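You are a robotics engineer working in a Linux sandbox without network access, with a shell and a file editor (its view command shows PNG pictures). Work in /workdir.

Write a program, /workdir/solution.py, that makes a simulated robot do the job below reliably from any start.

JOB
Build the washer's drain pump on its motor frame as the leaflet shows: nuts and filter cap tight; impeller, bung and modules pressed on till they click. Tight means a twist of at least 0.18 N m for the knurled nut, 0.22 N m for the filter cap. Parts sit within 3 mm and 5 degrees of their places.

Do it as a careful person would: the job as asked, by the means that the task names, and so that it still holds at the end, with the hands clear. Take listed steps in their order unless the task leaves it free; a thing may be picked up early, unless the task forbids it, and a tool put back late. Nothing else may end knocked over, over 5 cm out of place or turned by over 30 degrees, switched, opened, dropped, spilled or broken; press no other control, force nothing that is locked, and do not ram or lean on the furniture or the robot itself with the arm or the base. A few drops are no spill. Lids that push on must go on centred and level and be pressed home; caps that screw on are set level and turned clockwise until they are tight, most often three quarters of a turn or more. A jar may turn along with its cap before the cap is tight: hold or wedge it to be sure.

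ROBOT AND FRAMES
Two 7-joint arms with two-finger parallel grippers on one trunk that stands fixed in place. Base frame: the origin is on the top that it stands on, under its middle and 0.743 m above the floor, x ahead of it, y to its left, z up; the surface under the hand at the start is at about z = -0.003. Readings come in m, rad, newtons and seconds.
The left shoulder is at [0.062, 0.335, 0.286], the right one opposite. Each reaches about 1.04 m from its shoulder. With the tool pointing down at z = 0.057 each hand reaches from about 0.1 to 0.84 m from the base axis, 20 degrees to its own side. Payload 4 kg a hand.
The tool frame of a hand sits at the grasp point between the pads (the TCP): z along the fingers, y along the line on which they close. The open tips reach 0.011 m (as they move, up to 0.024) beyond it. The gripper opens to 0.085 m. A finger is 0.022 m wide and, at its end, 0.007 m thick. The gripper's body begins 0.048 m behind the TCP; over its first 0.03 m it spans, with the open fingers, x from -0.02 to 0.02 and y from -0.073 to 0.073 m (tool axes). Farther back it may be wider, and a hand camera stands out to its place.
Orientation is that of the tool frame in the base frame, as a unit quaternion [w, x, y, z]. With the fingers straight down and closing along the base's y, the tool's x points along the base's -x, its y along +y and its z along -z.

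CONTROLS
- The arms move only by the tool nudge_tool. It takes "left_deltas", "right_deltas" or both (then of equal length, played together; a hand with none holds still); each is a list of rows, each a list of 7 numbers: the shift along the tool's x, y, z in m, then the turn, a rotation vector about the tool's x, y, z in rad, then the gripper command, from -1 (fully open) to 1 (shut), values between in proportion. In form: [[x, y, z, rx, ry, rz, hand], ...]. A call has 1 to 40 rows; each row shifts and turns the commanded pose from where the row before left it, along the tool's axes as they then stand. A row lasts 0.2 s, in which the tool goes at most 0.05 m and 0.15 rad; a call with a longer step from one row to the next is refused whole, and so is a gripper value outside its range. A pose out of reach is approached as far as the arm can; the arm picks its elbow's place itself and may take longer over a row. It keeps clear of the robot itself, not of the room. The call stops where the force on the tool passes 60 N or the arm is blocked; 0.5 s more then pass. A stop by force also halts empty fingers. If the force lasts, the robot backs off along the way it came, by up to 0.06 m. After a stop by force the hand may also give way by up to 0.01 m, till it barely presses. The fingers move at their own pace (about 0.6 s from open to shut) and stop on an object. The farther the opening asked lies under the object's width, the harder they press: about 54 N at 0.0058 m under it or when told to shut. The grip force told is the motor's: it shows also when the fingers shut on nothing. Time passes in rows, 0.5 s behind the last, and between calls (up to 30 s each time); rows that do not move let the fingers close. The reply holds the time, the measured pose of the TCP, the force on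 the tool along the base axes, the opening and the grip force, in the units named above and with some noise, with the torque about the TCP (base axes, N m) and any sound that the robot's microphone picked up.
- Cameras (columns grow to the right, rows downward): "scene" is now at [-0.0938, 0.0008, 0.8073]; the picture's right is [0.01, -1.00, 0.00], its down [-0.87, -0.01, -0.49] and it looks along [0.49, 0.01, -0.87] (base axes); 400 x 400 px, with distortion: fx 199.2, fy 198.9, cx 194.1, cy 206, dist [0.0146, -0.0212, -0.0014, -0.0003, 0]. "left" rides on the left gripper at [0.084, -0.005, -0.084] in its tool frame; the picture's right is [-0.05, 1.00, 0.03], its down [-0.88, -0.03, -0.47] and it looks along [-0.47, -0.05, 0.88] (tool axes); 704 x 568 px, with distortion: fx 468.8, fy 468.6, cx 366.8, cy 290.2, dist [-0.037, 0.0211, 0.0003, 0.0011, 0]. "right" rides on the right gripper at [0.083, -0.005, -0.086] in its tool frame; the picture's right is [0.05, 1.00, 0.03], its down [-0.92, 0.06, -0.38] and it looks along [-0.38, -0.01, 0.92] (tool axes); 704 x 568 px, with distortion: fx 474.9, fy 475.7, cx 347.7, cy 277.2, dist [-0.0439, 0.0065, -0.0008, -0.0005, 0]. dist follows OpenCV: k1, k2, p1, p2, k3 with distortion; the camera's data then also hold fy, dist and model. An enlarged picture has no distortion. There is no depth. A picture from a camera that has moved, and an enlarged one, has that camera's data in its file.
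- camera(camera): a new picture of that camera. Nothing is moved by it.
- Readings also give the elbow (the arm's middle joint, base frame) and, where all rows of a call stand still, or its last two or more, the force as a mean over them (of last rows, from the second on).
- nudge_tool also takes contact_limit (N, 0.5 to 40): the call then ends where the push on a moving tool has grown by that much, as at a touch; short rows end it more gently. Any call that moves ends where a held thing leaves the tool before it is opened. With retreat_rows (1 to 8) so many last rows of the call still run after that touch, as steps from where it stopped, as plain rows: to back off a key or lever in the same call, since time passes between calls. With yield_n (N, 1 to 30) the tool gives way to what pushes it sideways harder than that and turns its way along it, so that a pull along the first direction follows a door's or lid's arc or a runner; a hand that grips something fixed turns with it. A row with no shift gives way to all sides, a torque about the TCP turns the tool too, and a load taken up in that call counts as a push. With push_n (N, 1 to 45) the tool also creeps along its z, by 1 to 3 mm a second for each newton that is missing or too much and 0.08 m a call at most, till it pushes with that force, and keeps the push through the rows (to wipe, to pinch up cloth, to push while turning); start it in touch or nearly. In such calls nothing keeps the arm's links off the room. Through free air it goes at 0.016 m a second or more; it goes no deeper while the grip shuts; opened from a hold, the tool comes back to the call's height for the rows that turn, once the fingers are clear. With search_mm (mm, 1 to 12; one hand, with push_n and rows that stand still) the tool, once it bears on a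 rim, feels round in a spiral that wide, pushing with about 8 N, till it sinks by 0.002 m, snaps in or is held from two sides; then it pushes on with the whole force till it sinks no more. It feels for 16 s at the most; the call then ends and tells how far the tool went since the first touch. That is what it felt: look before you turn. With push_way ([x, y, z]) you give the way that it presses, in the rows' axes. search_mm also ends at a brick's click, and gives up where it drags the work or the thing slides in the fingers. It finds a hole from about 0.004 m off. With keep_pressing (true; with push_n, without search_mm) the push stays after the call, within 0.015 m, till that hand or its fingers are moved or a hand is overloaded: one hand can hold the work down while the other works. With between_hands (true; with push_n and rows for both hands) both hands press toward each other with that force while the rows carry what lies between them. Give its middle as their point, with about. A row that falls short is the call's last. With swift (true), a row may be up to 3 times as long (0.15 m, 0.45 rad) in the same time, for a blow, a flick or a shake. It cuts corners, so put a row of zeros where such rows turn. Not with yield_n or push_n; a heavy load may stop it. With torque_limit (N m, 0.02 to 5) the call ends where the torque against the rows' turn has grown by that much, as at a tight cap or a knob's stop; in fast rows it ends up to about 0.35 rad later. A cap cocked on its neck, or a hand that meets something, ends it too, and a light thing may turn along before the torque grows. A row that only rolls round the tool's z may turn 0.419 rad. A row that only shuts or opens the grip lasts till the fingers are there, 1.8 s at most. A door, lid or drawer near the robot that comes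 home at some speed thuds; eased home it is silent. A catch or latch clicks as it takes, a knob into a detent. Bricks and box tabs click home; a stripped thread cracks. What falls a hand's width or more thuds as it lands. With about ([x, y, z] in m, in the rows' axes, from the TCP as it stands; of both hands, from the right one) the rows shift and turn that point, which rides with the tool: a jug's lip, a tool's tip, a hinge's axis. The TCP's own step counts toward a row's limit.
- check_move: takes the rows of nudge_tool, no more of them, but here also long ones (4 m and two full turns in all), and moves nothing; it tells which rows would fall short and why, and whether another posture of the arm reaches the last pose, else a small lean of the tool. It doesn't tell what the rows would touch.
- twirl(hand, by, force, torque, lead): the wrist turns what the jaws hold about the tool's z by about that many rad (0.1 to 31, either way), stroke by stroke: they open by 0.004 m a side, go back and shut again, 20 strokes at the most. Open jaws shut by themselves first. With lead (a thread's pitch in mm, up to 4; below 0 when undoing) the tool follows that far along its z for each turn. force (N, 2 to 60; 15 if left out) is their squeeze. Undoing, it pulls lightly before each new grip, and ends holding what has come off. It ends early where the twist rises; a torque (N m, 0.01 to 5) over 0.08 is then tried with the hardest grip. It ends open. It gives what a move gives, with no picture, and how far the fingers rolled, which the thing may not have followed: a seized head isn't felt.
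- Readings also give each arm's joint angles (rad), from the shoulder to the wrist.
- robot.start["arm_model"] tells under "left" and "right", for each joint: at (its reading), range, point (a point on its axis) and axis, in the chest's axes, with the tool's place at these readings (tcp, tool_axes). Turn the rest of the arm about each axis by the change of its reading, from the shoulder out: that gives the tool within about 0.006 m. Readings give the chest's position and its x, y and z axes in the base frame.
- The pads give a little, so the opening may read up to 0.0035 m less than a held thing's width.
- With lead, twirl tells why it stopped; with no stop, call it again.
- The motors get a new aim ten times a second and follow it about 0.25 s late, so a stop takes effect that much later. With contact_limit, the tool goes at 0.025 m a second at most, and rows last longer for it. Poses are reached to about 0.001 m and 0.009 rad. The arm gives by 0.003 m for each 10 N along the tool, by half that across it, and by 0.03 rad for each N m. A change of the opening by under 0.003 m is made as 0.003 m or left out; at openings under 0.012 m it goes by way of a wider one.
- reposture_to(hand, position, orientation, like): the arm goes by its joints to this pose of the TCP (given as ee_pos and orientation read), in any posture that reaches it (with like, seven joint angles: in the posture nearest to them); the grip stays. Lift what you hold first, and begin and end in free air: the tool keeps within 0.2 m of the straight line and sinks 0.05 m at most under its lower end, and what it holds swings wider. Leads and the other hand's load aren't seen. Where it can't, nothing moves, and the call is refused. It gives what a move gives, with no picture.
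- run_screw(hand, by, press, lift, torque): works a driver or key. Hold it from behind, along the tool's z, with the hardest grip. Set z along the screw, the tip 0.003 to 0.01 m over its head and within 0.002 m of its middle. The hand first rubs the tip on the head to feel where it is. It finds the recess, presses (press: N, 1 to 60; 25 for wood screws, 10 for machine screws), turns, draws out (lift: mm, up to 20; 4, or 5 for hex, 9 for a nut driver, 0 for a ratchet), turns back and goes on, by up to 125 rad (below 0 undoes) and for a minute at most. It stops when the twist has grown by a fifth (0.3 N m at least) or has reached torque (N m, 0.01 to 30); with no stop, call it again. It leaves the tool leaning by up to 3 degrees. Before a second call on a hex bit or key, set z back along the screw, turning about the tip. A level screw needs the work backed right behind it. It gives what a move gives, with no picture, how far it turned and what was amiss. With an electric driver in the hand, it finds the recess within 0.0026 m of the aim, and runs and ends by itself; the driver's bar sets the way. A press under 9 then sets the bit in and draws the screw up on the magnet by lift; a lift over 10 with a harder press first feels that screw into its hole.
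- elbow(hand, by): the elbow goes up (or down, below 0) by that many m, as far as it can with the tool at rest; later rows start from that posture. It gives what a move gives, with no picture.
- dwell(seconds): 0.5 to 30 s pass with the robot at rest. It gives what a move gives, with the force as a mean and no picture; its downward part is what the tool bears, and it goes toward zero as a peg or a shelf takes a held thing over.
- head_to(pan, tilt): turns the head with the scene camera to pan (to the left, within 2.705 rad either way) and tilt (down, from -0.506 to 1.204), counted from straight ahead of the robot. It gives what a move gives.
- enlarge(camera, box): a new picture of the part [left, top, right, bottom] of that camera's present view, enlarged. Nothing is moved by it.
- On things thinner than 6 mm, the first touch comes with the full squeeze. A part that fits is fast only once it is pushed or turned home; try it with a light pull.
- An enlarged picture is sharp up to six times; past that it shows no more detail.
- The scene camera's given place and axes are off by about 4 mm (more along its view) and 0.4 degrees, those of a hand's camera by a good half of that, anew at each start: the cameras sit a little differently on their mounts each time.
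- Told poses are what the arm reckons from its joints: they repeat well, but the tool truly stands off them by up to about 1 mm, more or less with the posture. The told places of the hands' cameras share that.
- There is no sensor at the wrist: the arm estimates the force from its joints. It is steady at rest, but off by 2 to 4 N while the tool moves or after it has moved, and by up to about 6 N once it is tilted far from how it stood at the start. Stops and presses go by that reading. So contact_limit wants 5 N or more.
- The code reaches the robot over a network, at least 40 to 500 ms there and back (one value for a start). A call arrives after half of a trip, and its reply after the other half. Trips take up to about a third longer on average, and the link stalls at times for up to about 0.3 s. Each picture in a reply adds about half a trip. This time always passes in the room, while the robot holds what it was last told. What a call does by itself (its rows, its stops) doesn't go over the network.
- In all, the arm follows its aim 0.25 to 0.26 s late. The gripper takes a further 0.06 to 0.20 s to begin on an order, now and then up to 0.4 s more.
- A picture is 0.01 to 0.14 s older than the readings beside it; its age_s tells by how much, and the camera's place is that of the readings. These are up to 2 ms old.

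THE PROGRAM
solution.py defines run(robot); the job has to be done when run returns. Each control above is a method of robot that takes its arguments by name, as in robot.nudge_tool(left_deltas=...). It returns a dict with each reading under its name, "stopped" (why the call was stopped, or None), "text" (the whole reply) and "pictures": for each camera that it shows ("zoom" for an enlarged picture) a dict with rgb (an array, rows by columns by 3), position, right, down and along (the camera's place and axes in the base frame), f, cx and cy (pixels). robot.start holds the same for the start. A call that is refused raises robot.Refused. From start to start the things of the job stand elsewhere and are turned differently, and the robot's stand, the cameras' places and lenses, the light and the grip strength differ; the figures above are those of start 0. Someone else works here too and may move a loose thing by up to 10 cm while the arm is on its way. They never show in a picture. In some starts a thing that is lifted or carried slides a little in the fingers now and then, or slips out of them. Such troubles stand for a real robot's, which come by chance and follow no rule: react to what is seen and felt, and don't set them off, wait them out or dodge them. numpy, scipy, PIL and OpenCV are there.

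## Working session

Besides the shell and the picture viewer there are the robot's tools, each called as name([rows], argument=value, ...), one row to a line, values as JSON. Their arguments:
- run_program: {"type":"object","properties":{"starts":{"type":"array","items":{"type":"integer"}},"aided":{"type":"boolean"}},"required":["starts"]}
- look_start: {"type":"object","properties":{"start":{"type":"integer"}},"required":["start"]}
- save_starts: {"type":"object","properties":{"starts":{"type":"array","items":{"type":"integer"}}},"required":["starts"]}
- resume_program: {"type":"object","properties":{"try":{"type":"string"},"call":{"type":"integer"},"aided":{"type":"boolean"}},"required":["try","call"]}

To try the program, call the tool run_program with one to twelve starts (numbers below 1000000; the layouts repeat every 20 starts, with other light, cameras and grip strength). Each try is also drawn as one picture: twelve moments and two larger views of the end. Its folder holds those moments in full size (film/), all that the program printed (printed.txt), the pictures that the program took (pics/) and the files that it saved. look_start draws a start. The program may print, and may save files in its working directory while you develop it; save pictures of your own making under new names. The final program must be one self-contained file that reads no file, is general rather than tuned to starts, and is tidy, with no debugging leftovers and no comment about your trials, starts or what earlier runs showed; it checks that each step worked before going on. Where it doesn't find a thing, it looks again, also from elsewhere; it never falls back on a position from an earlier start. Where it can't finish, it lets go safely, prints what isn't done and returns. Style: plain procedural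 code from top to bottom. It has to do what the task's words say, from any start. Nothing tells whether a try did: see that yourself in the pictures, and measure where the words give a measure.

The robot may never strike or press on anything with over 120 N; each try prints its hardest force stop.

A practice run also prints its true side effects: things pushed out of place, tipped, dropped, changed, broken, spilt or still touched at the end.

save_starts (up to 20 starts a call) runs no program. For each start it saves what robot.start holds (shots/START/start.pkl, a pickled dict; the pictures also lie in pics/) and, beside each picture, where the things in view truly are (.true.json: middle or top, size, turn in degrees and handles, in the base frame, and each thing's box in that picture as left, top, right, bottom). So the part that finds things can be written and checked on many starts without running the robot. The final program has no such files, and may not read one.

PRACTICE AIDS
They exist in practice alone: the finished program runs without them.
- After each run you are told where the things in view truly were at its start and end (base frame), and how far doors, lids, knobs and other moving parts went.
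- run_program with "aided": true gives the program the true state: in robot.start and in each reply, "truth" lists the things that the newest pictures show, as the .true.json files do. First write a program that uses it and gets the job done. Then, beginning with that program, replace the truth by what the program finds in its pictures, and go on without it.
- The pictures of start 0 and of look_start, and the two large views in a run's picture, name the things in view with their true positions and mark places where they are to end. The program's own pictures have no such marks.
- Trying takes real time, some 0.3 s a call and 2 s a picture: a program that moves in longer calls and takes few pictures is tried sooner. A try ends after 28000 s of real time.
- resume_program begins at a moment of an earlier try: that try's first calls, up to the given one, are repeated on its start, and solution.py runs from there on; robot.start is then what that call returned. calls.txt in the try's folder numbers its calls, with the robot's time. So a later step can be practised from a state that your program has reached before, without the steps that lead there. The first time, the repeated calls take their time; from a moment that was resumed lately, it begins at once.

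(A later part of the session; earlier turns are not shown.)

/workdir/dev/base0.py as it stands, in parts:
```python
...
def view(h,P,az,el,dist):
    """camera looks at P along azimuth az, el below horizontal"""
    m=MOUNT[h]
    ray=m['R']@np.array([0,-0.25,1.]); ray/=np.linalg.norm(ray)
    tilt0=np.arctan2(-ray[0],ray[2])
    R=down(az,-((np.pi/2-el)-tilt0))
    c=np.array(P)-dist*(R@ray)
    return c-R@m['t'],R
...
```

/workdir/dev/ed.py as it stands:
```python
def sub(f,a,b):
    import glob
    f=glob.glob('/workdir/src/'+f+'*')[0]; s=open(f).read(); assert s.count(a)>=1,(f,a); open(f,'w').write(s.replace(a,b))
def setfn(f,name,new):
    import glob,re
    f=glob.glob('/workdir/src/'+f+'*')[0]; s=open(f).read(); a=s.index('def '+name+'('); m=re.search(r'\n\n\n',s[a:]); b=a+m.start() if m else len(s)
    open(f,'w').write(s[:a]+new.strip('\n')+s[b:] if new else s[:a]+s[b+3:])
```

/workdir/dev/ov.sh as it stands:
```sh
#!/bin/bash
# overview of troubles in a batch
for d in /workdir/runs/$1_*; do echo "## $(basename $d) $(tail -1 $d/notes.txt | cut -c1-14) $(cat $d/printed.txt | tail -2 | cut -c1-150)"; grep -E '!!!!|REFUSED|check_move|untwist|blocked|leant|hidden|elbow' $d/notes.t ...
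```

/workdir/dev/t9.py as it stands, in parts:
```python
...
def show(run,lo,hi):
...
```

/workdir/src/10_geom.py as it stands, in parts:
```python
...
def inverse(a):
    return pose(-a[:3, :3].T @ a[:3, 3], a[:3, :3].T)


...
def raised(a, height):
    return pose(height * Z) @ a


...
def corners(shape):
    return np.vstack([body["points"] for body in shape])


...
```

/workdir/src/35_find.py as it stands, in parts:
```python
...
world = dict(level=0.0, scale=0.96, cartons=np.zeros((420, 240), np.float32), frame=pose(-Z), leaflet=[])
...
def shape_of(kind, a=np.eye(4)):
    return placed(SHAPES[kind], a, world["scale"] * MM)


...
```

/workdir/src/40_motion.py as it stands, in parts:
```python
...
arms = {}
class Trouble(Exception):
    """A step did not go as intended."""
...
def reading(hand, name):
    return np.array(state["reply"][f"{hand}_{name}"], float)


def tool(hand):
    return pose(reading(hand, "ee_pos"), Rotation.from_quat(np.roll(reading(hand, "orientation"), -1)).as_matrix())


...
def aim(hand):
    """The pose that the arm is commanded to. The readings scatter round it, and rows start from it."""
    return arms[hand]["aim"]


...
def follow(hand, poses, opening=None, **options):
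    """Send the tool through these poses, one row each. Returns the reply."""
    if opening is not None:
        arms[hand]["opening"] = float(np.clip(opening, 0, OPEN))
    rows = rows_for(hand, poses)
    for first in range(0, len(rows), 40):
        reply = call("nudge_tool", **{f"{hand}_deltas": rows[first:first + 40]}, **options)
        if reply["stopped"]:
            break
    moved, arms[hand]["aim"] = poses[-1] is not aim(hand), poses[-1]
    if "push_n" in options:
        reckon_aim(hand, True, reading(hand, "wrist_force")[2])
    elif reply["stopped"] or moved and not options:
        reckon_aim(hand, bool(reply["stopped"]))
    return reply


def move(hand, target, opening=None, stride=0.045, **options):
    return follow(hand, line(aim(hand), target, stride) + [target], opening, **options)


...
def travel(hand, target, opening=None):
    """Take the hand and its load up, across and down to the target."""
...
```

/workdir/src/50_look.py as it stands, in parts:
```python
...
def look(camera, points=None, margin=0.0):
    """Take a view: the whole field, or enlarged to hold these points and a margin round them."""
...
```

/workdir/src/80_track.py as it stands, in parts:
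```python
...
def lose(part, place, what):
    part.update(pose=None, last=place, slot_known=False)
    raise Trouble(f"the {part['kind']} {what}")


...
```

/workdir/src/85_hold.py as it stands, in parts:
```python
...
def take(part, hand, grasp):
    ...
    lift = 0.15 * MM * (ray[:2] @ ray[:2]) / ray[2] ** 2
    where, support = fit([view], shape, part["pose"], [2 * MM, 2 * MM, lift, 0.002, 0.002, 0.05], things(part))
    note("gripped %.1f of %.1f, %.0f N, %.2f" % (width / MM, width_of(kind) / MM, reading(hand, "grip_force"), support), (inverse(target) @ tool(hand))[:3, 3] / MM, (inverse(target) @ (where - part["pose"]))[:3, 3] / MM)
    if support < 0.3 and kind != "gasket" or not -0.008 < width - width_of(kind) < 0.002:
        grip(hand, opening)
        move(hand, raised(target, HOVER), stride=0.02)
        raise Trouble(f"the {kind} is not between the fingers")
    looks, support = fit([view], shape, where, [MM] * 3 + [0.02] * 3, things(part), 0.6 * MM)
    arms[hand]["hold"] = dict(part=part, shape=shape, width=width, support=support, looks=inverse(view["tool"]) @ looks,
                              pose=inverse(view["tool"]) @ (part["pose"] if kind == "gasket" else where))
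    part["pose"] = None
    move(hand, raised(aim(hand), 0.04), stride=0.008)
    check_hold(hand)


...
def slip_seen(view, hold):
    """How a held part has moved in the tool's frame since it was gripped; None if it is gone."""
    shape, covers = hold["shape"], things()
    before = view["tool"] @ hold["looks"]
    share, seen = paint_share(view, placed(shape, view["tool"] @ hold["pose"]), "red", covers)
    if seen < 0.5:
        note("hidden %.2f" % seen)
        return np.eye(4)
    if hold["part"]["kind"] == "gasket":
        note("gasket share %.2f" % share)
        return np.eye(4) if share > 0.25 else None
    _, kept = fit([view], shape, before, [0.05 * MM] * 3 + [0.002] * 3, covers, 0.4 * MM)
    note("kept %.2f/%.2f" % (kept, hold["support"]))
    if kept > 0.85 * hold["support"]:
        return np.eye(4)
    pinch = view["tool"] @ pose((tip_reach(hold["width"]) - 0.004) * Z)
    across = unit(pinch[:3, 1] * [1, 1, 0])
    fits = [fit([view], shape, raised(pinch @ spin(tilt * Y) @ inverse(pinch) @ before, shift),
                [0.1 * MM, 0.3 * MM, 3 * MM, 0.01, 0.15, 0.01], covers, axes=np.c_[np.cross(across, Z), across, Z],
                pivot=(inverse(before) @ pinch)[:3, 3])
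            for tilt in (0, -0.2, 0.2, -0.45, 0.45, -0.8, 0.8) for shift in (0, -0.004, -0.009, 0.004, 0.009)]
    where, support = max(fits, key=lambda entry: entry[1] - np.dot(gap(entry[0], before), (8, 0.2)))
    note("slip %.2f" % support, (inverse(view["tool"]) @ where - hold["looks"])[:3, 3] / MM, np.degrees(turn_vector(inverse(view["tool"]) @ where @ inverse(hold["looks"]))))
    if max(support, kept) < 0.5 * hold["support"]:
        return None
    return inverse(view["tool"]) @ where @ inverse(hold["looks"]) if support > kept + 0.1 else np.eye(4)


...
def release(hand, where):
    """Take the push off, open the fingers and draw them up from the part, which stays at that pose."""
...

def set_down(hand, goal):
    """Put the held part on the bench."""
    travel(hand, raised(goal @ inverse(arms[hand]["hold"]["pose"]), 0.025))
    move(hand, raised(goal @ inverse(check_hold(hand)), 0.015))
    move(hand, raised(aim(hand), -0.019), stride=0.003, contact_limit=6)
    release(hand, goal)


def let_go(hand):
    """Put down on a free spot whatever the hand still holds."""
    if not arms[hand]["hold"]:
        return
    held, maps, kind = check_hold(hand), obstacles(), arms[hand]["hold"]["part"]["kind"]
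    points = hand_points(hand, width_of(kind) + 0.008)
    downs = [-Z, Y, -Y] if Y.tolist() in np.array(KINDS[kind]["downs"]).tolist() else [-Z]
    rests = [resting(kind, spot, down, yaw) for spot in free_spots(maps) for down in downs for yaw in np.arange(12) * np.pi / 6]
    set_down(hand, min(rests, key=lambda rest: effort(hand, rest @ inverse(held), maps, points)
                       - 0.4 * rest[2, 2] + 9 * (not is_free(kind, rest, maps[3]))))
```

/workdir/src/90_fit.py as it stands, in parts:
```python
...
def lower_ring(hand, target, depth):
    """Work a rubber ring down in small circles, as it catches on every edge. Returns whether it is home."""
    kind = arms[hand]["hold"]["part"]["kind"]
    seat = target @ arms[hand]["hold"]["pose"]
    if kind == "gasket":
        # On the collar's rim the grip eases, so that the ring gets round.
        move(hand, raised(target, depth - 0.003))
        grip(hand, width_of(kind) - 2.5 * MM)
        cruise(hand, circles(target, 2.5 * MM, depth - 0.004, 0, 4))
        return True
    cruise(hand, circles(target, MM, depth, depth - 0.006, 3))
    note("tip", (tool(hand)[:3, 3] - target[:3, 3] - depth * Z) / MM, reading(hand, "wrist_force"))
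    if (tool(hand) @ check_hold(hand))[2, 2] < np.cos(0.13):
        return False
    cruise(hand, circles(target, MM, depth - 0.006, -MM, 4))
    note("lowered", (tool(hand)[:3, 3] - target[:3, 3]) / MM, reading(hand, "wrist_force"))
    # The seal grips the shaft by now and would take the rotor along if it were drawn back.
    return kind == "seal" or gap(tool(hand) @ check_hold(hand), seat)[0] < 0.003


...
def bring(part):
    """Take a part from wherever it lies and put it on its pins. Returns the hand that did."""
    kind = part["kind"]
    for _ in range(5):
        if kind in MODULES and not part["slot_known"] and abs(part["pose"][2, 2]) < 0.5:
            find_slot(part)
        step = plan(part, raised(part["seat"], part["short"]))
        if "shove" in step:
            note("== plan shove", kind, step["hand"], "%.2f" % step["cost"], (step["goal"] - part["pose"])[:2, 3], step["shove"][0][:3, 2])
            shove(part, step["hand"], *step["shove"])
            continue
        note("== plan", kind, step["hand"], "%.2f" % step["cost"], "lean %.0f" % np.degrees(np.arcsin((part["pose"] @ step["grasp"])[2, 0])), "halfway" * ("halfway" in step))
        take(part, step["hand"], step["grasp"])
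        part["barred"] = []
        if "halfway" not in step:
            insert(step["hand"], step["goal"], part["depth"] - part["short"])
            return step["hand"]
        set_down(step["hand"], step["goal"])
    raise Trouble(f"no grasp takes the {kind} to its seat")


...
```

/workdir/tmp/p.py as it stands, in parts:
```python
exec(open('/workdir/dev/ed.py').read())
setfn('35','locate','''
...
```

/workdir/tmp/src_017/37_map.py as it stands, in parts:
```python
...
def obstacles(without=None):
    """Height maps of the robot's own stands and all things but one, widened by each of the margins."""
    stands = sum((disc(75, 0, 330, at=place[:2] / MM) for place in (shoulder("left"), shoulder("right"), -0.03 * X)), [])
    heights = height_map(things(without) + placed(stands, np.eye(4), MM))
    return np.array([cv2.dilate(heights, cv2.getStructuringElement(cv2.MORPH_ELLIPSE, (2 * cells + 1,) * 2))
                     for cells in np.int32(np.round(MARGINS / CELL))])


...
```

```bash
cd /workdir && python - <<'E'
exec(open('dev/ed.py').read())
setfn('85','check_hold','''
def check_hold(hand, strict=True):
    """See how the part now sits in the fingers. Returns its pose in the tool's frame."""
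    hold = arms[hand]["hold"]
    slip = slip_seen(look(hand, corners(shape_of(hold["part"]["kind"], tool(hand) @ hold["pose"])), 0.012), hold)
    if slip is None and hold["gone"] or reading(hand, "grip_width") < hold["width"] - 0.005:
        release(hand, None)
        lose(hold["part"], np.r_[tool(hand)[:2, 3], world["level"]], "slipped out of the fingers")
    if slip is not None:
        hold.update(pose=slip @ hold["pose"], looks=slip @ hold["looks"])
    elif strict:
        raise Trouble(f"the {hold['part']['kind']} has swung round in the fingers")
    return hold["pose"]
''')
setfn('85','set_down','''
def set_down(hand, goal):
    """Put the held part on the bench."""
    travel(hand, raised(goal @ inverse(arms[hand]["hold"]["pose"]), 0.035))
    move(hand, raised(goal @ inverse(check_hold(hand, False)), 0.028))
    move(hand, raised(aim(hand), -0.032), stride=0.003, contact_limit=6)
    release(hand, goal)
''')
sub('85','held, maps, kind = check_hold(hand), obstacles()','held, maps, kind = check_hold(hand, False), obstacles()')
sub('85','''    arms[hand]["hold"] = dict(part=part, shape=shape, width=width, support=support, looks=inverse(view["tool"]) @ looks,
''','''    arms[hand]["hold"] = dict(part=part, shape=shape, width=width, gone=False,
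                              support=support, looks=inverse(view["tool"]) @ looks,
''')
sub('85','since it was gripped; None if it is gone."""','since it was gripped; None if it does not show."""')
sub('40','''    moved, arms[hand]["aim"] = poses[-1] is not aim(hand), poses[-1]
''','''    if arms[hand]["hold"] and "left the tool" in str(reply["stopped"]):
        arms[hand]["hold"]["gone"] = True
    moved, arms[hand]["aim"] = poses[-1] is not aim(hand), poses[-1]
''')
E
./mk
```

```text
(no output)
```

run_program(starts=[47,48,50,52,53,54,55,56,57,58,59,43])

```text
start 47: the program ran to its end; ended at 1632 s after 748 calls; force stops 0; side effects: none; picture: runs/030_start47/film.png
truly, at the start (base frame, m): magnet rotor middle [0.321, 0.195, 0.025], turned 8.0 degrees; copper coil middle [0.506, 0.121, 0.008], turned -60.0 degrees; copper coil middle [0.429, -0.369, 0.008], turned -100.0 degrees; bearing plate middle [0.362, 0.352, 0.005], turned 26.0 degrees; shaft seal middle [0.654, 0.31, 0.001], turned -82.0 degrees; housing gasket middle [0.149, 0.238, -0.001]; pump housing middle [0.485, -0.252, 0.024], turned -77.0 degrees; rubber buffer middle [0.391, -0.263, 0.0], turned 103.0 degrees; rubber buffer middle [0.663, -0.322, 0.0], turned -100.0 degrees; lint filter middle [0.197, 0.162, 0.016], turned 88.0 degrees; impeller middle [0.473, 0.148, 0.002], turned -12.0 degrees; knurled nut middle [0.298, -0.236, 0.002], turned 97.0 degrees; filter cap middle [0.549, -0.411, 0.015], turned -93.0 degrees; drain bung middle [0.327, -0.344, 0.004], turned -28.0 degrees; cut-out module middle [0.573, -0.082, 0.002], turned -58.0 degrees; capacitor module middle [0.556, 0.097, 0.002], turned -79.0 degrees
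truly, at the end (base frame, m): magnet rotor middle [0.493, -0.015, 0.048], turned 22.0 degrees; copper coil middle [0.497, -0.043, 0.031], turned -83.0 degrees; copper coil middle [0.49, 0.013, 0.031], turned 6.0 degrees; bearing plate middle [0.493, -0.015, 0.057], turned -83.0 degrees; shaft seal middle [0.493, -0.015, 0.061], turned 172.0 degrees; housing gasket middle [0.491, -0.014, 0.058]; pump housing middle [0.493, -0.014, 0.091], turned -83.0 degrees; rubber buffer middle [0.486, 0.046, 0.072], turned -45.0 degrees; impeller middle [0.493, -0.015, 0.075], turned -83.0 degrees; filter cap middle [0.494, -0.014, 0.128], turned 120.0 degrees; drain bung middle [0.452, -0.019, 0.089], turned 159.0 degrees; cut-out module middle [0.438, 0.016, 0.026], turned 97.0 degrees; capacitor module middle [0.446, -0.058, 0.026], turned 97.0 degrees; drive belt pack middle [0.428, -0.56, 0.101], turned -65.0 degrees; drain hose pack middle [0.316, 0.495, 0.025], turned -69.0 degrees

start 48: the program ran to its end; ended at 2166 s after 871 calls; force stops 4, the hardest at 74 N; side effects: none; picture: runs/030_start48/film.png
truly, at the start (base frame, m): magnet rotor middle [0.446, 0.127, 0.024], turned 25.0 degrees; copper coil middle [0.429, -0.217, 0.007], turned -11.0 degrees; copper coil middle [0.304, -0.229, 0.007], turned -56.0 degrees; bearing plate middle [0.485, 0.287, 0.014], turned 29.0 degrees; shaft seal middle [0.411, -0.496, -0.001], turned -164.0 degrees; pump housing middle [0.489, -0.388, 0.023], turned -162.0 degrees; lint filter middle [0.292, -0.353, 0.015], turned -56.0 degrees; impeller middle [0.297, -0.51, 0.0], turned -114.0 degrees; knurled nut middle [0.375, -0.154, 0.0], turned -62.0 degrees; filter cap middle [0.379,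 0.014, 0.014], turned 30.0 degrees; cut-out module middle [0.368, -0.393, 0.0], turned 82.0 degrees; capacitor module middle [0.573, -0.151, 0.0], turned 174.0 degrees; drive belt pack middle [0.434, -0.612, 0.023], turned -71.0 degrees; leaflet middle [0.703, -0.089, 0.124], turned -84.0 degrees; inlet valve pack middle [0.692, -0.579, 0.039], turned -78.0 degrees; ribbed rest middle [0.484, 0.25, -0.001], turned -70.0 degrees
truly, at the end (base frame, m): magnet rotor middle [0.492, -0.086, 0.047], turned -35.0 degrees; copper coil middle [0.489, -0.058, 0.03], turned 4.0 degrees; copper coil middle [0.496, -0.116, 0.03], turned -84.0 degrees; bearing plate middle [0.493, -0.086, 0.057], turned -84.0 degrees; housing gasket middle [0.493, -0.088, 0.058]; pump housing middle [0.493, -0.086, 0.093], turned -84.0 degrees; knurled nut middle [0.499, -0.15, 0.084], turned 18.0 degrees; filter cap middle [0.493, -0.086, 0.131], turned -155.0 degrees; drain bung middle [0.45, -0.09, 0.091], turned -6.0 degrees; capacitor module middle [0.443, -0.13, 0.025], turned 96.0 degrees; drive belt pack middle [0.434, -0.612, 0.023], turned -71.0 degrees; drain hose pack middle [0.332, 0.414, 0.023], turned -76.0 degrees; wall bracket pack middle [0.276, 0.851, 0.023], turned -85.0 degrees

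start 50: the program ran to its end; ended at 1555 s after 653 calls; force stops 0; side effects: none; picture: runs/030_start50/film.png
truly, at the start (base frame, m): magnet rotor middle [0.387, 0.141, 0.028], turned -27.0 degrees; copper coil middle [0.553, 0.187, 0.011], turned -104.0 degrees; copper coil middle [0.348, 0.017, 0.011], turned 52.0 degrees; bearing plate middle [0.228, 0.22, 0.012], turned 129.0 degrees; shaft seal middle [0.442, 0.201, 0.002], turned 28.0 degrees; housing gasket middle [0.324, 0.083, 0.0]; pump housing middle [0.565, -0.196, 0.027], turned -79.0 degrees; rubber buffer middle [0.325, -0.161, 0.001], turned 106.0 degrees; rubber buffer middle [0.243, 0.256, 0.001], turned 159.0 degrees; lint filter middle [0.484, -0.318, 0.019], turned -92.0 degrees; impeller middle [0.263, -0.353, 0.004], turned 67.0 degrees; knurled nut middle [0.405, -0.107, 0.004], turned 169.0 degrees; knurled nut middle [0.379, -0.226, 0.004], turned 114.0 degrees; filter cap middle [0.553, -0.316, 0.017], turned -110.0 degrees; drain bung middle [0.414, -0.15, 0.006], turned 58.0 degrees; cut-out module middle [0.225, -0.125, 0.004], turned -29.0 degrees
truly, at the end (base frame, m): magnet rotor middle [0.502, 0.025, 0.052], turned -90.0 degrees; copper coil middle [0.499, 0.053, 0.034], turned 97.0 degrees; copper coil middle [0.506, -0.005, 0.034], turned 7.0 degrees; bearing plate middle [0.502, 0.025, 0.062], turned 97.0 degrees; shaft seal middle [0.502, 0.024, 0.065], turned 6.0 degrees; housing gasket middle [0.502, 0.025, 0.063]; pump housing middle [0.503, 0.024, 0.098], turned -83.0 degrees; rubber buffer middle [0.51, -0.041, 0.078], turned 112.0 degrees; rubber buffer middle [0.495, 0.089, 0.078], turned 148.0 degrees; lint filter middle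 [0.502, 0.025, 0.118], turned -56.0 degrees; knurled nut middle [0.509, -0.04, 0.09], turned 174.0 degrees; knurled nut middle [0.494, 0.089, 0.09], turned 137.0 degrees; filter cap middle [0.503, 0.024, 0.137], turned -79.0 degrees; drain bung middle [0.459, 0.019, 0.096], turned -117.0 degrees; cut-out module middle [0.444, 0.057, 0.029], turned 97.0 degrees; capacitor module middle [0.453, -0.021, 0.029], turned -83.0 degrees

start 52: the program ran to its end; ended at 509 s after 238 calls; force stops 0; side effects: none; picture: runs/030_start52/film.png
truly, at the start (base frame, m): magnet rotor middle [0.283, -0.22, 0.029], turned 10.0 degrees; copper coil middle [0.227, -0.075, 0.011], turned 74.0 degrees; copper coil middle [0.346, 0.003, 0.011], turned 64.0 degrees; bearing plate middle [0.325, 0.392, 0.008], turned 89.0 degrees; housing gasket middle [0.54, 0.383, 0.001]; pump housing middle [0.519, -0.157, 0.028], turned -102.0 degrees; rubber buffer middle [0.359, -0.074, 0.002], turned -148.0 degrees; rubber buffer middle [0.34, 0.204, 0.002], turned 133.0 degrees; lint filter middle [0.434, -0.373, 0.019], turned -100.0 degrees; knurled nut middle [0.39, -0.354, 0.005], turned -85.0 degrees; knurled nut middle [0.22, 0.098, 0.005], turned 109.0 degrees; filter cap middle [0.395, 0.191, 0.018], turned -176.0 degrees; drain bung middle [0.565, -0.373, 0.006], turned -2.0 degrees; cut-out module middle [0.651, -0.179, 0.005], turned 74.0 degrees; capacitor module middle [0.278, -0.034, 0.005], turned -164.0 degrees; leaflet middle [0.679, 0.066, 0.132], turned -87.0 degrees
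truly, at the end (base frame, m): magnet rotor middle [0.466, 0.031, 0.052], turned 5.0 degrees; copper coil middle [0.167, -0.009, 0.011], turned 121.0 degrees; copper coil middle [0.346, 0.003, 0.011], turned 64.0 degrees; bearing plate middle [0.325, 0.392, 0.008], turned 89.0 degrees; housing gasket middle [0.54, 0.383, 0.001]; pump housing middle [0.519, -0.157, 0.028], turned -102.0 degrees; rubber buffer middle [0.359, -0.074, 0.002], turned -148.0 degrees; rubber buffer middle [0.34, 0.204, 0.002], turned 133.0 degrees; lint filter middle [0.434, -0.373, 0.019], turned -100.0 degrees; knurled nut middle [0.39, -0.354, 0.005], turned -85.0 degrees; knurled nut middle [0.22, 0.098, 0.005], turned 109.0 degrees; filter cap middle [0.395, 0.191, 0.018], turned -176.0 degrees; drain bung middle [0.565, -0.373, 0.006], turned -2.0 degrees; cut-out module middle [0.651, -0.179, 0.005], turned 74.0 degrees; capacitor module middle [0.278, -0.034, 0.005], turned -164.0 degrees; drain hose pack middle [0.281, 0.567, 0.028], turned -85.0 degrees
Gave up, as the coil does not go on. Not fitted: coil, coil, plate, gasket, seal, impeller, housing, buffer, buffer, nut, nut, filter, cap, capacitor, cut-out, bung

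start 53: the program ran to its end; ended at 1674 s after 683 calls; force stops 0; side effects: none; picture: runs/030_start53/film.png
truly, at the start (base frame, m): magnet rotor middle [0.583, 0.395, 0.023], turned 163.0 degrees; copper coil middle [0.389, -0.17, 0.006], turned -44.0 degrees; copper coil middle [0.343, 0.173, 0.006], turned 5.0 degrees; bearing plate middle [0.327, 0.507, 0.003], turned -71.0 degrees; shaft seal middle [0.575, -0.262, -0.002], turned 69.0 degrees; housing gasket middle [0.461, 0.351, -0.004]; pump housing middle [0.616, -0.153, 0.022], turned 164.0 degrees; rubber buffer middle [0.377, 0.35, -0.003], turned -51.0 degrees; lint filter middle [0.508, -0.017, 0.014], turned -48.0 degrees; knurled nut middle [0.312, -0.064, 0.0], turned -9.0 degrees; knurled nut middle [0.391, 0.123, 0.0], turned 124.0 degrees; filter cap middle [0.308, -0.193, 0.013], turned -176.0 degrees; drain bung middle [0.446, 0.542, 0.001], turned -168.0 degrees; cut-out module middle [0.193, -0.145, 0.0], turned -46.0 degrees; capacitor module middle [0.402, -0.113, 0.0], turned -77.0 degrees; ribbed rest middle [0.513, 0.494, -0.001], turned -90.0 degrees
truly, at the end (base frame, m): magnet rotor middle [0.487, 0.151, 0.046], turned 106.0 degrees; copper coil middle [0.488, 0.123, 0.029], turned 1.0 degrees; copper coil middle [0.486, 0.18, 0.029], turned -88.0 degrees; bearing plate middle [0.486, 0.151, 0.056], turned -88.0 degrees; housing gasket middle [0.487, 0.152, 0.057]; pump housing middle [0.486, 0.151, 0.091], turned -88.0 degrees; rubber buffer middle [0.486, 0.214, 0.072], turned -106.0 degrees; knurled nut middle [0.488, 0.088, 0.083], turned -36.0 degrees; knurled nut middle [0.485, 0.214, 0.083], turned 23.0 degrees; filter cap middle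 [0.486, 0.151, 0.129], turned -170.0 degrees; drain bung middle [0.443, 0.15, 0.09], turned 14.0 degrees; cut-out module middle [0.433, 0.188, 0.024], turned 91.0 degrees; capacitor module middle [0.435, 0.111, 0.024], turned 91.0 degrees; drain hose pack middle [0.316, 0.689, 0.022], turned -95.0 degrees; drive belt pack middle [0.372, -0.388, 0.022], turned -76.0 degrees; ribbed rest middle [0.513, 0.494, -0.001], turned -90.0 degrees

start 54: the program ran to its end; ended at 2200 s after 876 calls; force stops 0; side effects: none; picture: runs/030_start54/film.png
truly, at the start (base frame, m): magnet rotor middle [0.222, 0.161, 0.025], turned -130.0 degrees; copper coil middle [0.293, 0.123, 0.008], turned -132.0 degrees; copper coil middle [0.628, 0.346, 0.008], turned 91.0 degrees; bearing plate middle [0.42, 0.216, 0.011], turned 89.0 degrees; shaft seal middle [0.357, 0.03, -0.001], turned -12.0 degrees; housing gasket middle [0.31, 0.464, -0.002]; pump housing middle [0.462, -0.125, 0.024], turned -167.0 degrees; rubber buffer middle [0.463, 0.391, -0.001], turned -26.0 degrees; rubber buffer middle [0.423, -0.334, -0.001], turned 4.0 degrees; lint filter middle [0.26, -0.309, 0.016], turned -78.0 degrees; impeller middle [0.412, -0.252, 0.001], turned 166.0 degrees; knurled nut middle [0.581, -0.219, 0.001], turned 156.0 degrees; knurled nut middle [0.187, -0.177, 0.001], turned -176.0 degrees; filter cap middle [0.506, -0.277, 0.014], turned -177.0 degrees; drain bung middle [0.556, 0.069, 0.003], turned 23.0 degrees; cut-out module middle [0.309, -0.043, 0.001], turned -109.0 degrees
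truly, at the end (base frame, m): copper coil middle [0.482, 0.047, 0.031], turned -93.0 degrees; copper coil middle [0.485, 0.104, 0.031], turned -4.0 degrees; bearing plate middle [0.484, 0.076, 0.058], turned 86.0 degrees; shaft seal middle [0.484, 0.075, 0.061], turned 4.0 degrees; housing gasket middle [0.483, 0.076, 0.059]; pump housing middle [0.484, 0.077, 0.093], turned -94.0 degrees; rubber buffer middle [0.489, 0.139, 0.073], turned -77.0 degrees; impeller middle [0.484, 0.076, 0.076], turned -94.0 degrees; knurled nut middle [0.488, 0.139, 0.085], turned 12.0 degrees; knurled nut middle [0.479, 0.013, 0.085], turned 45.0 degrees; filter cap middle [0.484, 0.077, 0.131], turned 143.0 degrees; drain bung middle [0.441, 0.08, 0.091], turned 53.0 degrees; cut-out module middle [0.434, 0.118, 0.026], turned 85.0 degrees; capacitor module middle [0.428, 0.042, 0.026], turned 85.0 degrees; drain hose pack middle [0.4, 0.574, 0.024], turned -139.0 degrees; drive belt pack middle [0.325, -0.459, 0.024], turned 85.0 degrees

start 55: the program ran to its end; ended at 1462 s after 675 calls; force stops 0; side effects: none; picture: runs/030_start55/film.png
truly, at the start (base frame, m): magnet rotor middle [0.254, -0.36, 0.03], turned 141.0 degrees; copper coil middle [0.475, 0.053, 0.012], turned -38.0 degrees; copper coil middle [0.555, 0.149, 0.012], turned -3.0 degrees; bearing plate middle [0.329, -0.046, 0.014], turned 51.0 degrees; shaft seal middle [0.601, -0.387, 0.004], turned -89.0 degrees; housing gasket middle [0.192, 0.067, 0.002]; pump housing middle [0.486, -0.324, 0.029], turned -98.0 degrees; rubber buffer middle [0.273, -0.18, 0.003], turned -23.0 degrees; rubber buffer middle [0.356, -0.171, 0.003], turned 94.0 degrees; lint filter middle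 [0.547, -0.093, 0.021], turned -91.0 degrees; impeller middle [0.549, 0.282, 0.006], turned 18.0 degrees; knurled nut middle [0.384, -0.244, 0.006], turned 89.0 degrees; knurled nut middle [0.328, 0.192, 0.006], turned -176.0 degrees; filter cap middle [0.481, -0.473, 0.019], turned 23.0 degrees; cut-out module middle [0.534, -0.205, 0.006], turned -168.0 degrees; capacitor module middle [0.365, -0.445, 0.006], turned 174.0 degrees
truly, at the end (base frame, m): copper coil middle [0.462, -0.057, 0.036], turned 2.0 degrees; copper coil middle [0.462, -0.116, 0.036], turned -89.0 degrees; bearing plate middle [0.462, -0.087, 0.064], turned 90.0 degrees; housing gasket middle [0.461, -0.087, 0.065]; pump housing middle [0.462, -0.087, 0.1], turned -90.0 degrees; lint filter middle [0.462, -0.088, 0.12], turned 153.0 degrees; impeller middle [0.461, -0.086, 0.082], turned 0.0 degrees; knurled nut middle [0.461, -0.022, 0.091], turned 174.0 degrees; knurled nut middle [0.462, -0.151, 0.091], turned -139.0 degrees; filter cap middle [0.462, -0.087, 0.139], turned -100.0 degrees; drain bung middle [0.419, -0.088, 0.098], turned 103.0 degrees; cut-out module middle [0.407, -0.048, 0.031], turned 91.0 degrees; capacitor module middle [0.408, -0.126, 0.031], turned 91.0 degrees; drive belt pack middle [0.299, -0.627, 0.027], turned -92.0 degrees; drain hose pack middle [0.34, 0.392, 0.027], turned -81.0 degrees; wall bracket pack middle [0.334, 0.868, 0.027], turned -91.0 degrees

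start 56: the program ran to its end; ended at 1899 s after 757 calls; force stops 0; side effects: the hand isn't clear of dp cap; picture: runs/030_start56/film.png
truly, at the start (base frame, m): magnet rotor middle [0.314, 0.534, 0.024], turned -131.0 degrees; copper coil middle [0.106, 0.009, 0.007], turned 49.0 degrees; copper coil middle [0.274, 0.5, 0.007], turned -130.0 degrees; bearing plate middle [0.584, 0.428, 0.003], turned 120.0 degrees; shaft seal middle [0.381, -0.167, -0.002], turned -98.0 degrees; housing gasket middle [0.341, 0.372, -0.004]; pump housing middle [0.455, -0.04, 0.023], turned -80.0 degrees; rubber buffer middle [0.461, 0.551, -0.003], turned 92.0 degrees; rubber buffer middle [0.284, 0.255, -0.003], turned -120.0 degrees; lint filter middle [0.475, -0.223, 0.015], turned -92.0 degrees; impeller middle [0.339, 0.251, 0.0], turned 152.0 degrees; knurled nut middle [0.271, 0.083, 0.0], turned 112.0 degrees; knurled nut middle [0.407, -0.294, 0.0], turned -100.0 degrees; filter cap middle [0.318, 0.158, 0.013], turned -102.0 degrees; cut-out module middle [0.246, 0.181, 0.0], turned -112.0 degrees; capacitor module middle [0.062, -0.075, 0.0], turned -94.0 degrees
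truly, at the end (base frame, m): magnet rotor middle [0.44, 0.148, 0.047], turned 124.0 degrees; copper coil middle [0.443, 0.177, 0.03], turned -5.0 degrees; bearing plate middle [0.441, 0.149, 0.057], turned 84.0 degrees; housing gasket middle [0.44, 0.148, 0.058]; pump housing middle [0.44, 0.149, 0.093], turned -96.0 degrees; rubber buffer middle [0.435, 0.085, 0.073], turned 87.0 degrees; rubber buffer middle [0.445, 0.212, 0.073], turned -144.0 degrees; impeller middle [0.44, 0.148, 0.075], turned 175.0 degrees; knurled nut middle [0.446, 0.212, 0.084], turned 122.0 degrees; knurled nut middle [0.434, 0.085, 0.084], turned 107.0 degrees; filter cap middle [0.44, 0.149, 0.14], turned -96.0 degrees; drain bung middle [0.293, -0.125, 0.002], turned 42.0 degrees; cut-out module middle [0.246, 0.181, 0.0], turned -112.0 degrees; capacitor module middle [0.062, -0.075, 0.0], turned -94.0 degrees; leaflet middle [0.658, 0.128, 0.127], turned -95.0 degrees; ribbed rest middle [0.469, 0.394, -0.001], turned -84.0 degrees
Gave up, as stopped in row 2 (right hand): the arm was blocked; the commanded pose is now the measured one. Not fitted: cap, capacitor, cut-out, bung
The left hand is not parked, as stopped in row 2 (right hand): the arm was blocked; the commanded pose is now the measured one.
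The right hand is not parked, as stopped in row 2 (right hand): the arm was blocked; the commanded pose is now the measured one.

start 57: the program ran to its end; ended at 753 s after 369 calls; force stops 0; side effects: none; picture: runs/030_start57/film.png
truly, at the start (base frame, m): magnet rotor middle [0.302, 0.157, 0.026], turned -80.0 degrees; copper coil middle [0.367, -0.005, 0.009], turned 103.0 degrees; copper coil middle [0.461, -0.267, 0.009], turned -124.0 degrees; bearing plate middle [0.368, 0.275, 0.006], turned 165.0 degrees; shaft seal middle [0.287, -0.271, 0.001], turned -32.0 degrees; housing gasket middle [0.227, 0.547, -0.001]; pump housing middle [0.531, -0.11, 0.025], turned -132.0 degrees; rubber buffer middle [0.574, 0.017, 0.0], turned 160.0 degrees; rubber buffer middle [0.369, 0.044, 0.0], turned 81.0 degrees; lint filter middle [0.325, -0.12, 0.017], turned -3.0 degrees; impeller middle [0.308, 0.111, 0.002], turned -61.0 degrees; knurled nut middle [0.302, -0.051, 0.003], turned 92.0 degrees; knurled nut middle [0.52, 0.252, 0.003], turned -126.0 degrees; filter cap middle [0.267, 0.367, 0.016], turned 128.0 degrees; drain bung middle [0.517, 0.02, 0.004], turned 54.0 degrees; cut-out module middle [0.37, -0.209, 0.003], turned 160.0 degrees
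truly, at the end (base frame, m): magnet rotor middle [0.49, 0.131, 0.048], turned -67.0 degrees; copper coil middle [0.223, 0.031, 0.009], turned 151.0 degrees; copper coil middle [0.461, -0.267, 0.009], turned -124.0 degrees; bearing plate middle [0.368, 0.275, 0.006], turned 165.0 degrees; shaft seal middle [0.287, -0.271, 0.001], turned -32.0 degrees; housing gasket middle [0.227, 0.547, -0.001]; pump housing middle [0.531, -0.11, 0.025], turned -132.0 degrees; rubber buffer middle [0.574, 0.017, 0.0], turned 160.0 degrees; rubber buffer middle [0.369, 0.044, 0.0], turned 81.0 degrees; lint filter middle [0.325, -0.12, 0.017], turned -3.0 degrees; impeller middle [0.308, 0.111, 0.002], turned -61.0 degrees; knurled nut middle [0.52, 0.252, 0.003], turned -126.0 degrees; filter cap middle [0.267, 0.367, 0.016], turned 128.0 degrees; drain bung middle [0.517, 0.02, 0.004], turned 54.0 degrees; capacitor module middle [0.554, 0.201, 0.003], turned -8.0 degrees; drain hose pack middle [0.363, 0.635, 0.025], turned -126.0 degrees
Gave up, as the coil does not go on. Not fitted: coil, coil, plate, gasket, seal, impeller, housing, buffer, buffer, nut, nut, filter, cap, capacitor, cut-out, bung

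start 58: the program ran to its end; ended at 1491 s after 761 calls; force stops 0; side effects: none; picture: runs/030_start58/film.png
truly, at the start (base frame, m): magnet rotor middle [0.289, 0.182, 0.025], turned 138.0 degrees; copper coil middle [0.582, -0.059, 0.008], turned -172.0 degrees; copper coil middle [0.18, -0.122, 0.008], turned -178.0 degrees; bearing plate middle [0.304, 0.266, 0.005], turned -5.0 degrees; shaft seal middle [0.227, -0.096, 0.0], turned -41.0 degrees; housing gasket middle [0.478, 0.308, -0.001]; pump housing middle [0.45, -0.089, 0.024], turned -88.0 degrees; rubber buffer middle [0.424, -0.276, -0.001], turned -132.0 degrees; rubber buffer middle [0.356, 0.036, -0.001], turned -128.0 degrees; lint filter middle [0.321, 0.337, 0.016], turned -129.0 degrees; impeller middle [0.527, 0.447, 0.002], turned 123.0 degrees; knurled nut middle [0.542, 0.177, 0.002], turned 112.0 degrees; knurled nut middle [0.337, -0.085, 0.002], turned 98.0 degrees; filter cap middle [0.619, -0.165, 0.015], turned 153.0 degrees; drain bung middle [0.626, 0.471, 0.004], turned -88.0 degrees; cut-out module middle [0.265, 0.006, 0.002], turned 177.0 degrees
truly, at the end (base frame, m): magnet rotor middle [0.453, 0.151, 0.047], turned 139.0 degrees; copper coil middle [0.456, 0.124, 0.031], turned -174.0 degrees; copper coil middle [0.451, 0.178, 0.031], turned -175.0 degrees; bearing plate middle [0.454, 0.151, 0.057], turned -85.0 degrees; housing gasket middle [0.452, 0.151, 0.058]; pump housing middle [0.453, 0.151, 0.091], turned -84.0 degrees; rubber buffer middle [0.459, 0.09, 0.072], turned -137.0 degrees; lint filter middle [0.454, 0.151, 0.11], turned -153.0 degrees; impeller middle [0.453, 0.151, 0.074], turned 95.0 degrees; knurled nut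 middle [0.459, 0.09, 0.083], turned -73.0 degrees; knurled nut middle [0.447, 0.212, 0.083], turned 45.0 degrees; filter cap middle [0.453, 0.151, 0.127], turned -58.0 degrees; drain bung middle [0.412, 0.146, 0.089], turned -52.0 degrees; cut-out module middle [0.399, 0.183, 0.026], turned 95.0 degrees; capacitor module middle [0.406, 0.109, 0.026], turned 95.0 degrees; drain hose pack middle [0.303, 0.646, 0.023], turned -83.0 degrees

start 59: the program ran to its end; ended at 1513 s after 757 calls; force stops 0; side effects: none; picture: runs/030_start59/film.png
truly, at the start (base frame, m): magnet rotor middle [0.362, -0.061, 0.024], turned 70.0 degrees; copper coil middle [0.519, 0.18, 0.007], turned 139.0 degrees; copper coil middle [0.238, -0.325, 0.007], turned 94.0 degrees; bearing plate middle [0.334, 0.196, 0.003], turned 75.0 degrees; shaft seal middle [0.234, -0.175, -0.001], turned -38.0 degrees; housing gasket middle [0.301, 0.055, -0.003]; pump housing middle [0.5, -0.234, 0.023], turned 102.0 degrees; rubber buffer middle [0.515, -0.348, -0.002], turned -148.0 degrees; lint filter middle [0.201, -0.052, 0.015], turned -62.0 degrees; impeller middle [0.343, 0.442, 0.0], turned -160.0 degrees; knurled nut middle [0.335, -0.124, 0.001], turned -48.0 degrees; knurled nut middle [0.566, -0.082, 0.001], turned -75.0 degrees; filter cap middle [0.452, 0.335, 0.013], turned -165.0 degrees; drain bung middle [0.43, 0.121, 0.002], turned -110.0 degrees; cut-out module middle [0.289, -0.08, 0.001], turned 92.0 degrees; capacitor module middle [0.345, -0.346, 0.001], turned -72.0 degrees
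truly, at the end (base frame, m): magnet rotor middle [0.479, 0.01, 0.046], turned 94.0 degrees; copper coil middle [0.482, 0.038, 0.029], turned 85.0 degrees; copper coil middle [0.477, -0.018, 0.029], turned -5.0 degrees; bearing plate middle [0.48, 0.01, 0.056], turned 85.0 degrees; housing gasket middle [0.478, 0.01, 0.057]; pump housing middle [0.479, 0.011, 0.091], turned -95.0 degrees; impeller middle [0.479, 0.01, 0.074], turned 86.0 degrees; knurled nut middle [0.484, 0.072, 0.083], turned -41.0 degrees; knurled nut middle [0.474, -0.052, 0.083], turned 2.0 degrees; filter cap middle [0.479, 0.011, 0.128], turned 171.0 degrees; drain bung middle [0.437, 0.014, 0.089], turned -24.0 degrees; cut-out module middle [0.431, 0.052, 0.025], turned 85.0 degrees; capacitor module middle [0.424, -0.023, 0.025], turned 85.0 degrees; drive belt pack middle [0.311, -0.5, 0.025], turned -99.0 degrees; drain hose pack middle [0.423, 0.525, 0.025], turned -129.0 degrees

start 43: the program ran to its end; ended at 1654 s after 712 calls; force stops 0; side effects: none; picture: runs/030_start43/film.png
truly, at the start (base frame, m): magnet rotor middle [0.343, 0.491, 0.025], turned 40.0 degrees; copper coil middle [0.234, 0.131, 0.009], turned 176.0 degrees; copper coil middle [0.318, 0.33, 0.009], turned 52.0 degrees; bearing plate middle [0.266, 0.232, 0.005], turned 174.0 degrees; shaft seal middle [0.344, -0.245, 0.001], turned -55.0 degrees; housing gasket middle [0.345, 0.546, -0.001]; pump housing middle [0.421, -0.089, 0.024], turned -99.0 degrees; rubber buffer middle [0.292, 0.158, 0.0], turned 173.0 degrees; rubber buffer middle [0.525, 0.168, 0.0], turned 169.0 degrees; lint filter middle [0.514, 0.319, 0.017], turned 80.0 degrees; impeller middle [0.36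, 0.407, 0.002], turned -133.0 degrees; knurled nut middle [0.554, 0.409, 0.003], turned -16.0 degrees; knurled nut middle [0.215, -0.162, 0.003], turned -1.0 degrees; filter cap middle [0.479, -0.217, 0.015], turned 33.0 degrees; drain bung middle [0.325, 0.049, 0.004], turned -137.0 degrees; cut-out module middle [0.484, 0.056, 0.003], turned 164.0 degrees
truly, at the end (base frame, m): magnet rotor middle [0.434, 0.173, 0.048], turned -82.0 degrees; copper coil middle [0.432, 0.145, 0.031], turned 176.0 degrees; copper coil middle [0.436, 0.201, 0.031], turned 87.0 degrees; bearing plate middle [0.434, 0.172, 0.057], turned 87.0 degrees; housing gasket middle [0.435, 0.173, 0.058]; pump housing middle [0.434, 0.173, 0.091], turned -93.0 degrees; rubber buffer middle [0.438, 0.234, 0.072], turned -106.0 degrees; lint filter middle [0.434, 0.174, 0.11], turned 59.0 degrees; impeller middle [0.434, 0.173, 0.075], turned 177.0 degrees; knurled nut middle [0.437, 0.234, 0.083], turned 113.0 degrees; filter cap middle [0.434, 0.173, 0.128], turned 31.0 degrees; drain bung middle [0.392, 0.175, 0.09], turned -47.0 degrees; capacitor module middle [0.381, 0.139, 0.026], turned 87.0 degrees; drain hose pack middle [0.311, 0.689, 0.027], turned -52.0 degrees; drive belt pack middle [0.313, -0.365, 0.027], turned -89.0 degrees; ribbed rest middle [0.499, 0.493, 0.002], turned -61.0 degrees
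```

```bash
cd /workdir; dev/ov.sh 030
```

```text
## 030_start43 [708 1643s] pi 
[133] hidden 0.45
[297] ! stopped in row 4 (left hand): the held thing left the tool; the commanded pose is now the measured one
[300] ! the housing slipped out of the fingers
[598] elbow [0.03 -0.05 0.6] [0.06 -0.05 0.6] [0.11 0. 0.54] [0.21 0.45 0.1]
## 030_start47 [744 1624s] pi 
[219] elbow [-0.14 0.19 0.63] [-0.09 0.36 0.68] [-0.04 0.43 0.68] [0.62 0.35 -0.02]
[223] elbow [-0.08 0.11 0.62] [-0.05 0.32 0.69] [-0.01 0.39 0.7] [-0.02 -0.09 -0.19]
[537] ! the cap does not go on
[627] elbow [-0.02 0.02 0.56] [0.07 0.03 0.58] [0.1 0.02 0.57] [-0.05 0.01 -0.38]
[689] elbow [-0.02 0.02 0.56] [0.02 0.02 0.57] [0.1 0.02 0.57] [0.49 0.02 0.7]
## 030_start48 [868 2156s] pi 
[119] elbow [0.1 -0.02 0.52] [0.16 0.02 0.55] [0.2 0.03 0.54] [0.15 -0. 0.25]
[137] hidden 0.48
[184] ! the plate is not between the fingers
[187] ! the plate is not where it was
[294] ! stopped in row 17 (right hand): the held thing left the tool; the commanded pose is now the measured o
[297] ! the impeller slipped out of the fingers
[342] ! the impeller does not go on
[688] elbow [-0.01 0.01 0.55] [0.05 0.02 0.57] [0.14 -0.02 0.5] [-0.43 -0.12 0.09]
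[744] elbow [-0.01 0.02 0.56] [0.04 0.02 0.57] [0.1 0.02 0.57] [0.18 -0.22 -0.12]
[789] ! the cut-out does not go on
[812] untwist right [-1.82 0.55 -1.23 1.44 0.18 1.74 2.16]
## 030_start50 [650 1547s] pi 
[162] hidden 0.41
[597] elbow [-0.02 0.02 0.56] [0.02 0.02 0.57] [0.1 0.02 0.57] [0.47 -0.35 0.49]
## 030_start52 [231 492s] kep Gave up, as the coil does not go on. Not fitted: coil, coil, plate, gasket, seal, impeller, housing, buffer, buffer, nut, nut, filter, cap, capacitor,
[130] ! stopped in row 5 (left hand): the held thing left the tool; the commanded pose is now the measured one
[133] ! the coil slipped out of the fingers
[145] ! the coil is not where it was
[156] ! the coil is not where it was
[176] ! stopped in row 3 (right hand): the held thing left the tool; the commanded pose is now the measured on
[179] ! the coil slipped out of the fingers
[225] ! the coil does not go on
## 030_start53 [680 1666s] pi 
[138] hidden 0.38
[166] hidden 0.37
[553] elbow [0. -0.03 0.5] [0.07 -0.02 0.52] [0.11 -0.03 0.51] [0.19 0.04 -0.17]
[629] elbow [0.01 -0.01 0.56] [0.07 -0.03 0.58] [0.14 0.01 0.52] [1.01 -0.09 0.59]
## 030_start54 [873 2190s] pi 
[138] hidden 0.44
[165] hidden 0.40
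[537] ! the cap does not go on
[585] ! the cap does not go on
[633] ! the cap does not go on
[834] ! the bung does not go on
## 030_start55 [672 1456s] pi 
[2] untwist right [1.2 -0.74 1.53 1.48 0.36 1.81 1.91]
[144] hidden 0.42
[172] hidden 0.40
[188] ! the plate is not between the fingers
[192] ! the plate is not where it was
[565] elbow [0.04 0.06 0.61] [0.1 0.08 0.62] [0.15 0.04 0.58] [-0.66 -0.37 -0.37]
[616] elbow [-0.02 0.02 0.56] [0.01 0.03 0.57] [0.09 0.02 0.57] [0.37 -0.28 -0.4]
## 030_start56 [756 1897s] !! The left hand is not parked, as stopped in row 2 (right hand): the arm was blocked; the commanded pose is now the measured one.
The right hand is not parked, as stopped in row 2 (right hand): the arm was blocked; the commanded pose is now the measured one.
[4] untwist left [-0.29 0.71 -1.12 1.12 0.3 1.4 0.93]
[124] ! the coil is not between the fingers
[129] ! the coil is not where it was
[140] untwist left [1.35 -1.1 1.05 1.48 0.64 2.05 1.42]
[161] hidden 0.23
[182] ! stopped in row 10 (left hand): the held thing left the tool; the commanded pose is now the measured on
[185] ! the coil slipped out of the fingers
[211] hidden 0.44
[271] untwist left [-1.79 0.5 -1.13 1.43 0.14 1.74 2.22]
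[515] ! the filter is not between the fingers
[585] ! the cap does not go on
[633] ! the cap does not go on
[647] ! the cap is not where it was
[691] ! the cap does not go on
[739] ! the cap does not go on
[741] ! stopped in row 2 (right hand): the arm was blocked; the commanded pose is now the measured one
[743] ! stopped in row 2 (right hand): the arm was blocked; the commanded pose is now the measured one
[745] ! stopped in row 2 (right hand): the arm was blocked; the commanded pose is now the measured one
[747] ! stopped in row 2 (right hand): the arm was blocked; the commanded pose is now the measured one
[749] ! stopped in row 2 (right hand): the arm was blocked; the commanded pose is now the measured one
[752] ! stopped in row 2 (right hand): the arm was blocked; the commanded pose is now the measured one
[754] ! stopped in row 2 (right hand): the arm was blocked; the commanded pose is now the measured one
[756] ! stopped in row 2 (right hand): the arm was blocked; the commanded pose is now the measured one
## 030_start57 [362 738s] kep Gave up, as the coil does not go on. Not fitted: coil, coil, plate, gasket, seal, impeller, housing, buffer, buffer, nut, nut, filter, cap, capacitor,
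[4] untwist left [2.78 -0.69 2.01 1.17 0.29 1.4 0.97]
[131] ! stopped in row 8 (right hand): the held thing left the tool; the commanded pose is now the measured on
[134] ! the coil slipped out of the fingers
[182] ! the coil does not go on
[231] ! the coil does not go on
[256] ! the coil slipped out of the fingers
[266] untwist right [-0.38 0.41 1.07 1.48 -0.4 1.86 3.01]
[305] ! the coil does not go on
[356] ! the coil does not go on
## 030_start58 [758 1485s] pi 
[4] untwist left [2.83 -0.63 2.16 1.17 0.17 1.37 1.04]
[139] hidden 0.46
[150] elbow [0.06 0.07 0.62] [0.08 0.08 0.62] [0.13 0.09 0.62] [-0.41 0.68 -0.02]
[168] hidden 0.37
[215] ! the gasket has swung round in the fingers
[239] ! the gasket has swung round in the fingers
[254] ! the gasket is not where it was
[568] ! stopped in row 8 (right hand): the held thing left the tool; the commanded pose is now the measured on
[571] ! the cap slipped out of the fingers
[648] elbow [0.01 -0.03 0.58] [0.08 -0.06 0.61] [0.15 -0.07 0.6] [0.51 0.01 0.33]
[700] elbow [-0.02 -0.02 0.56] [0.02 -0.02 0.57] [0.1 0.03 0.5] [0.56 0.21 -0.12]
## 030_start59 [754 1506s] pi 
[167] hidden 0.45
[354] ! the buffer has turned in the fingers
[674] ! the cut-out does not go on
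[700] elbow [-0.01 0.02 0.56] [0.04 0.03 0.58] [0.1 0.02 0.57] [-0.4 -0.11 0.23]
```

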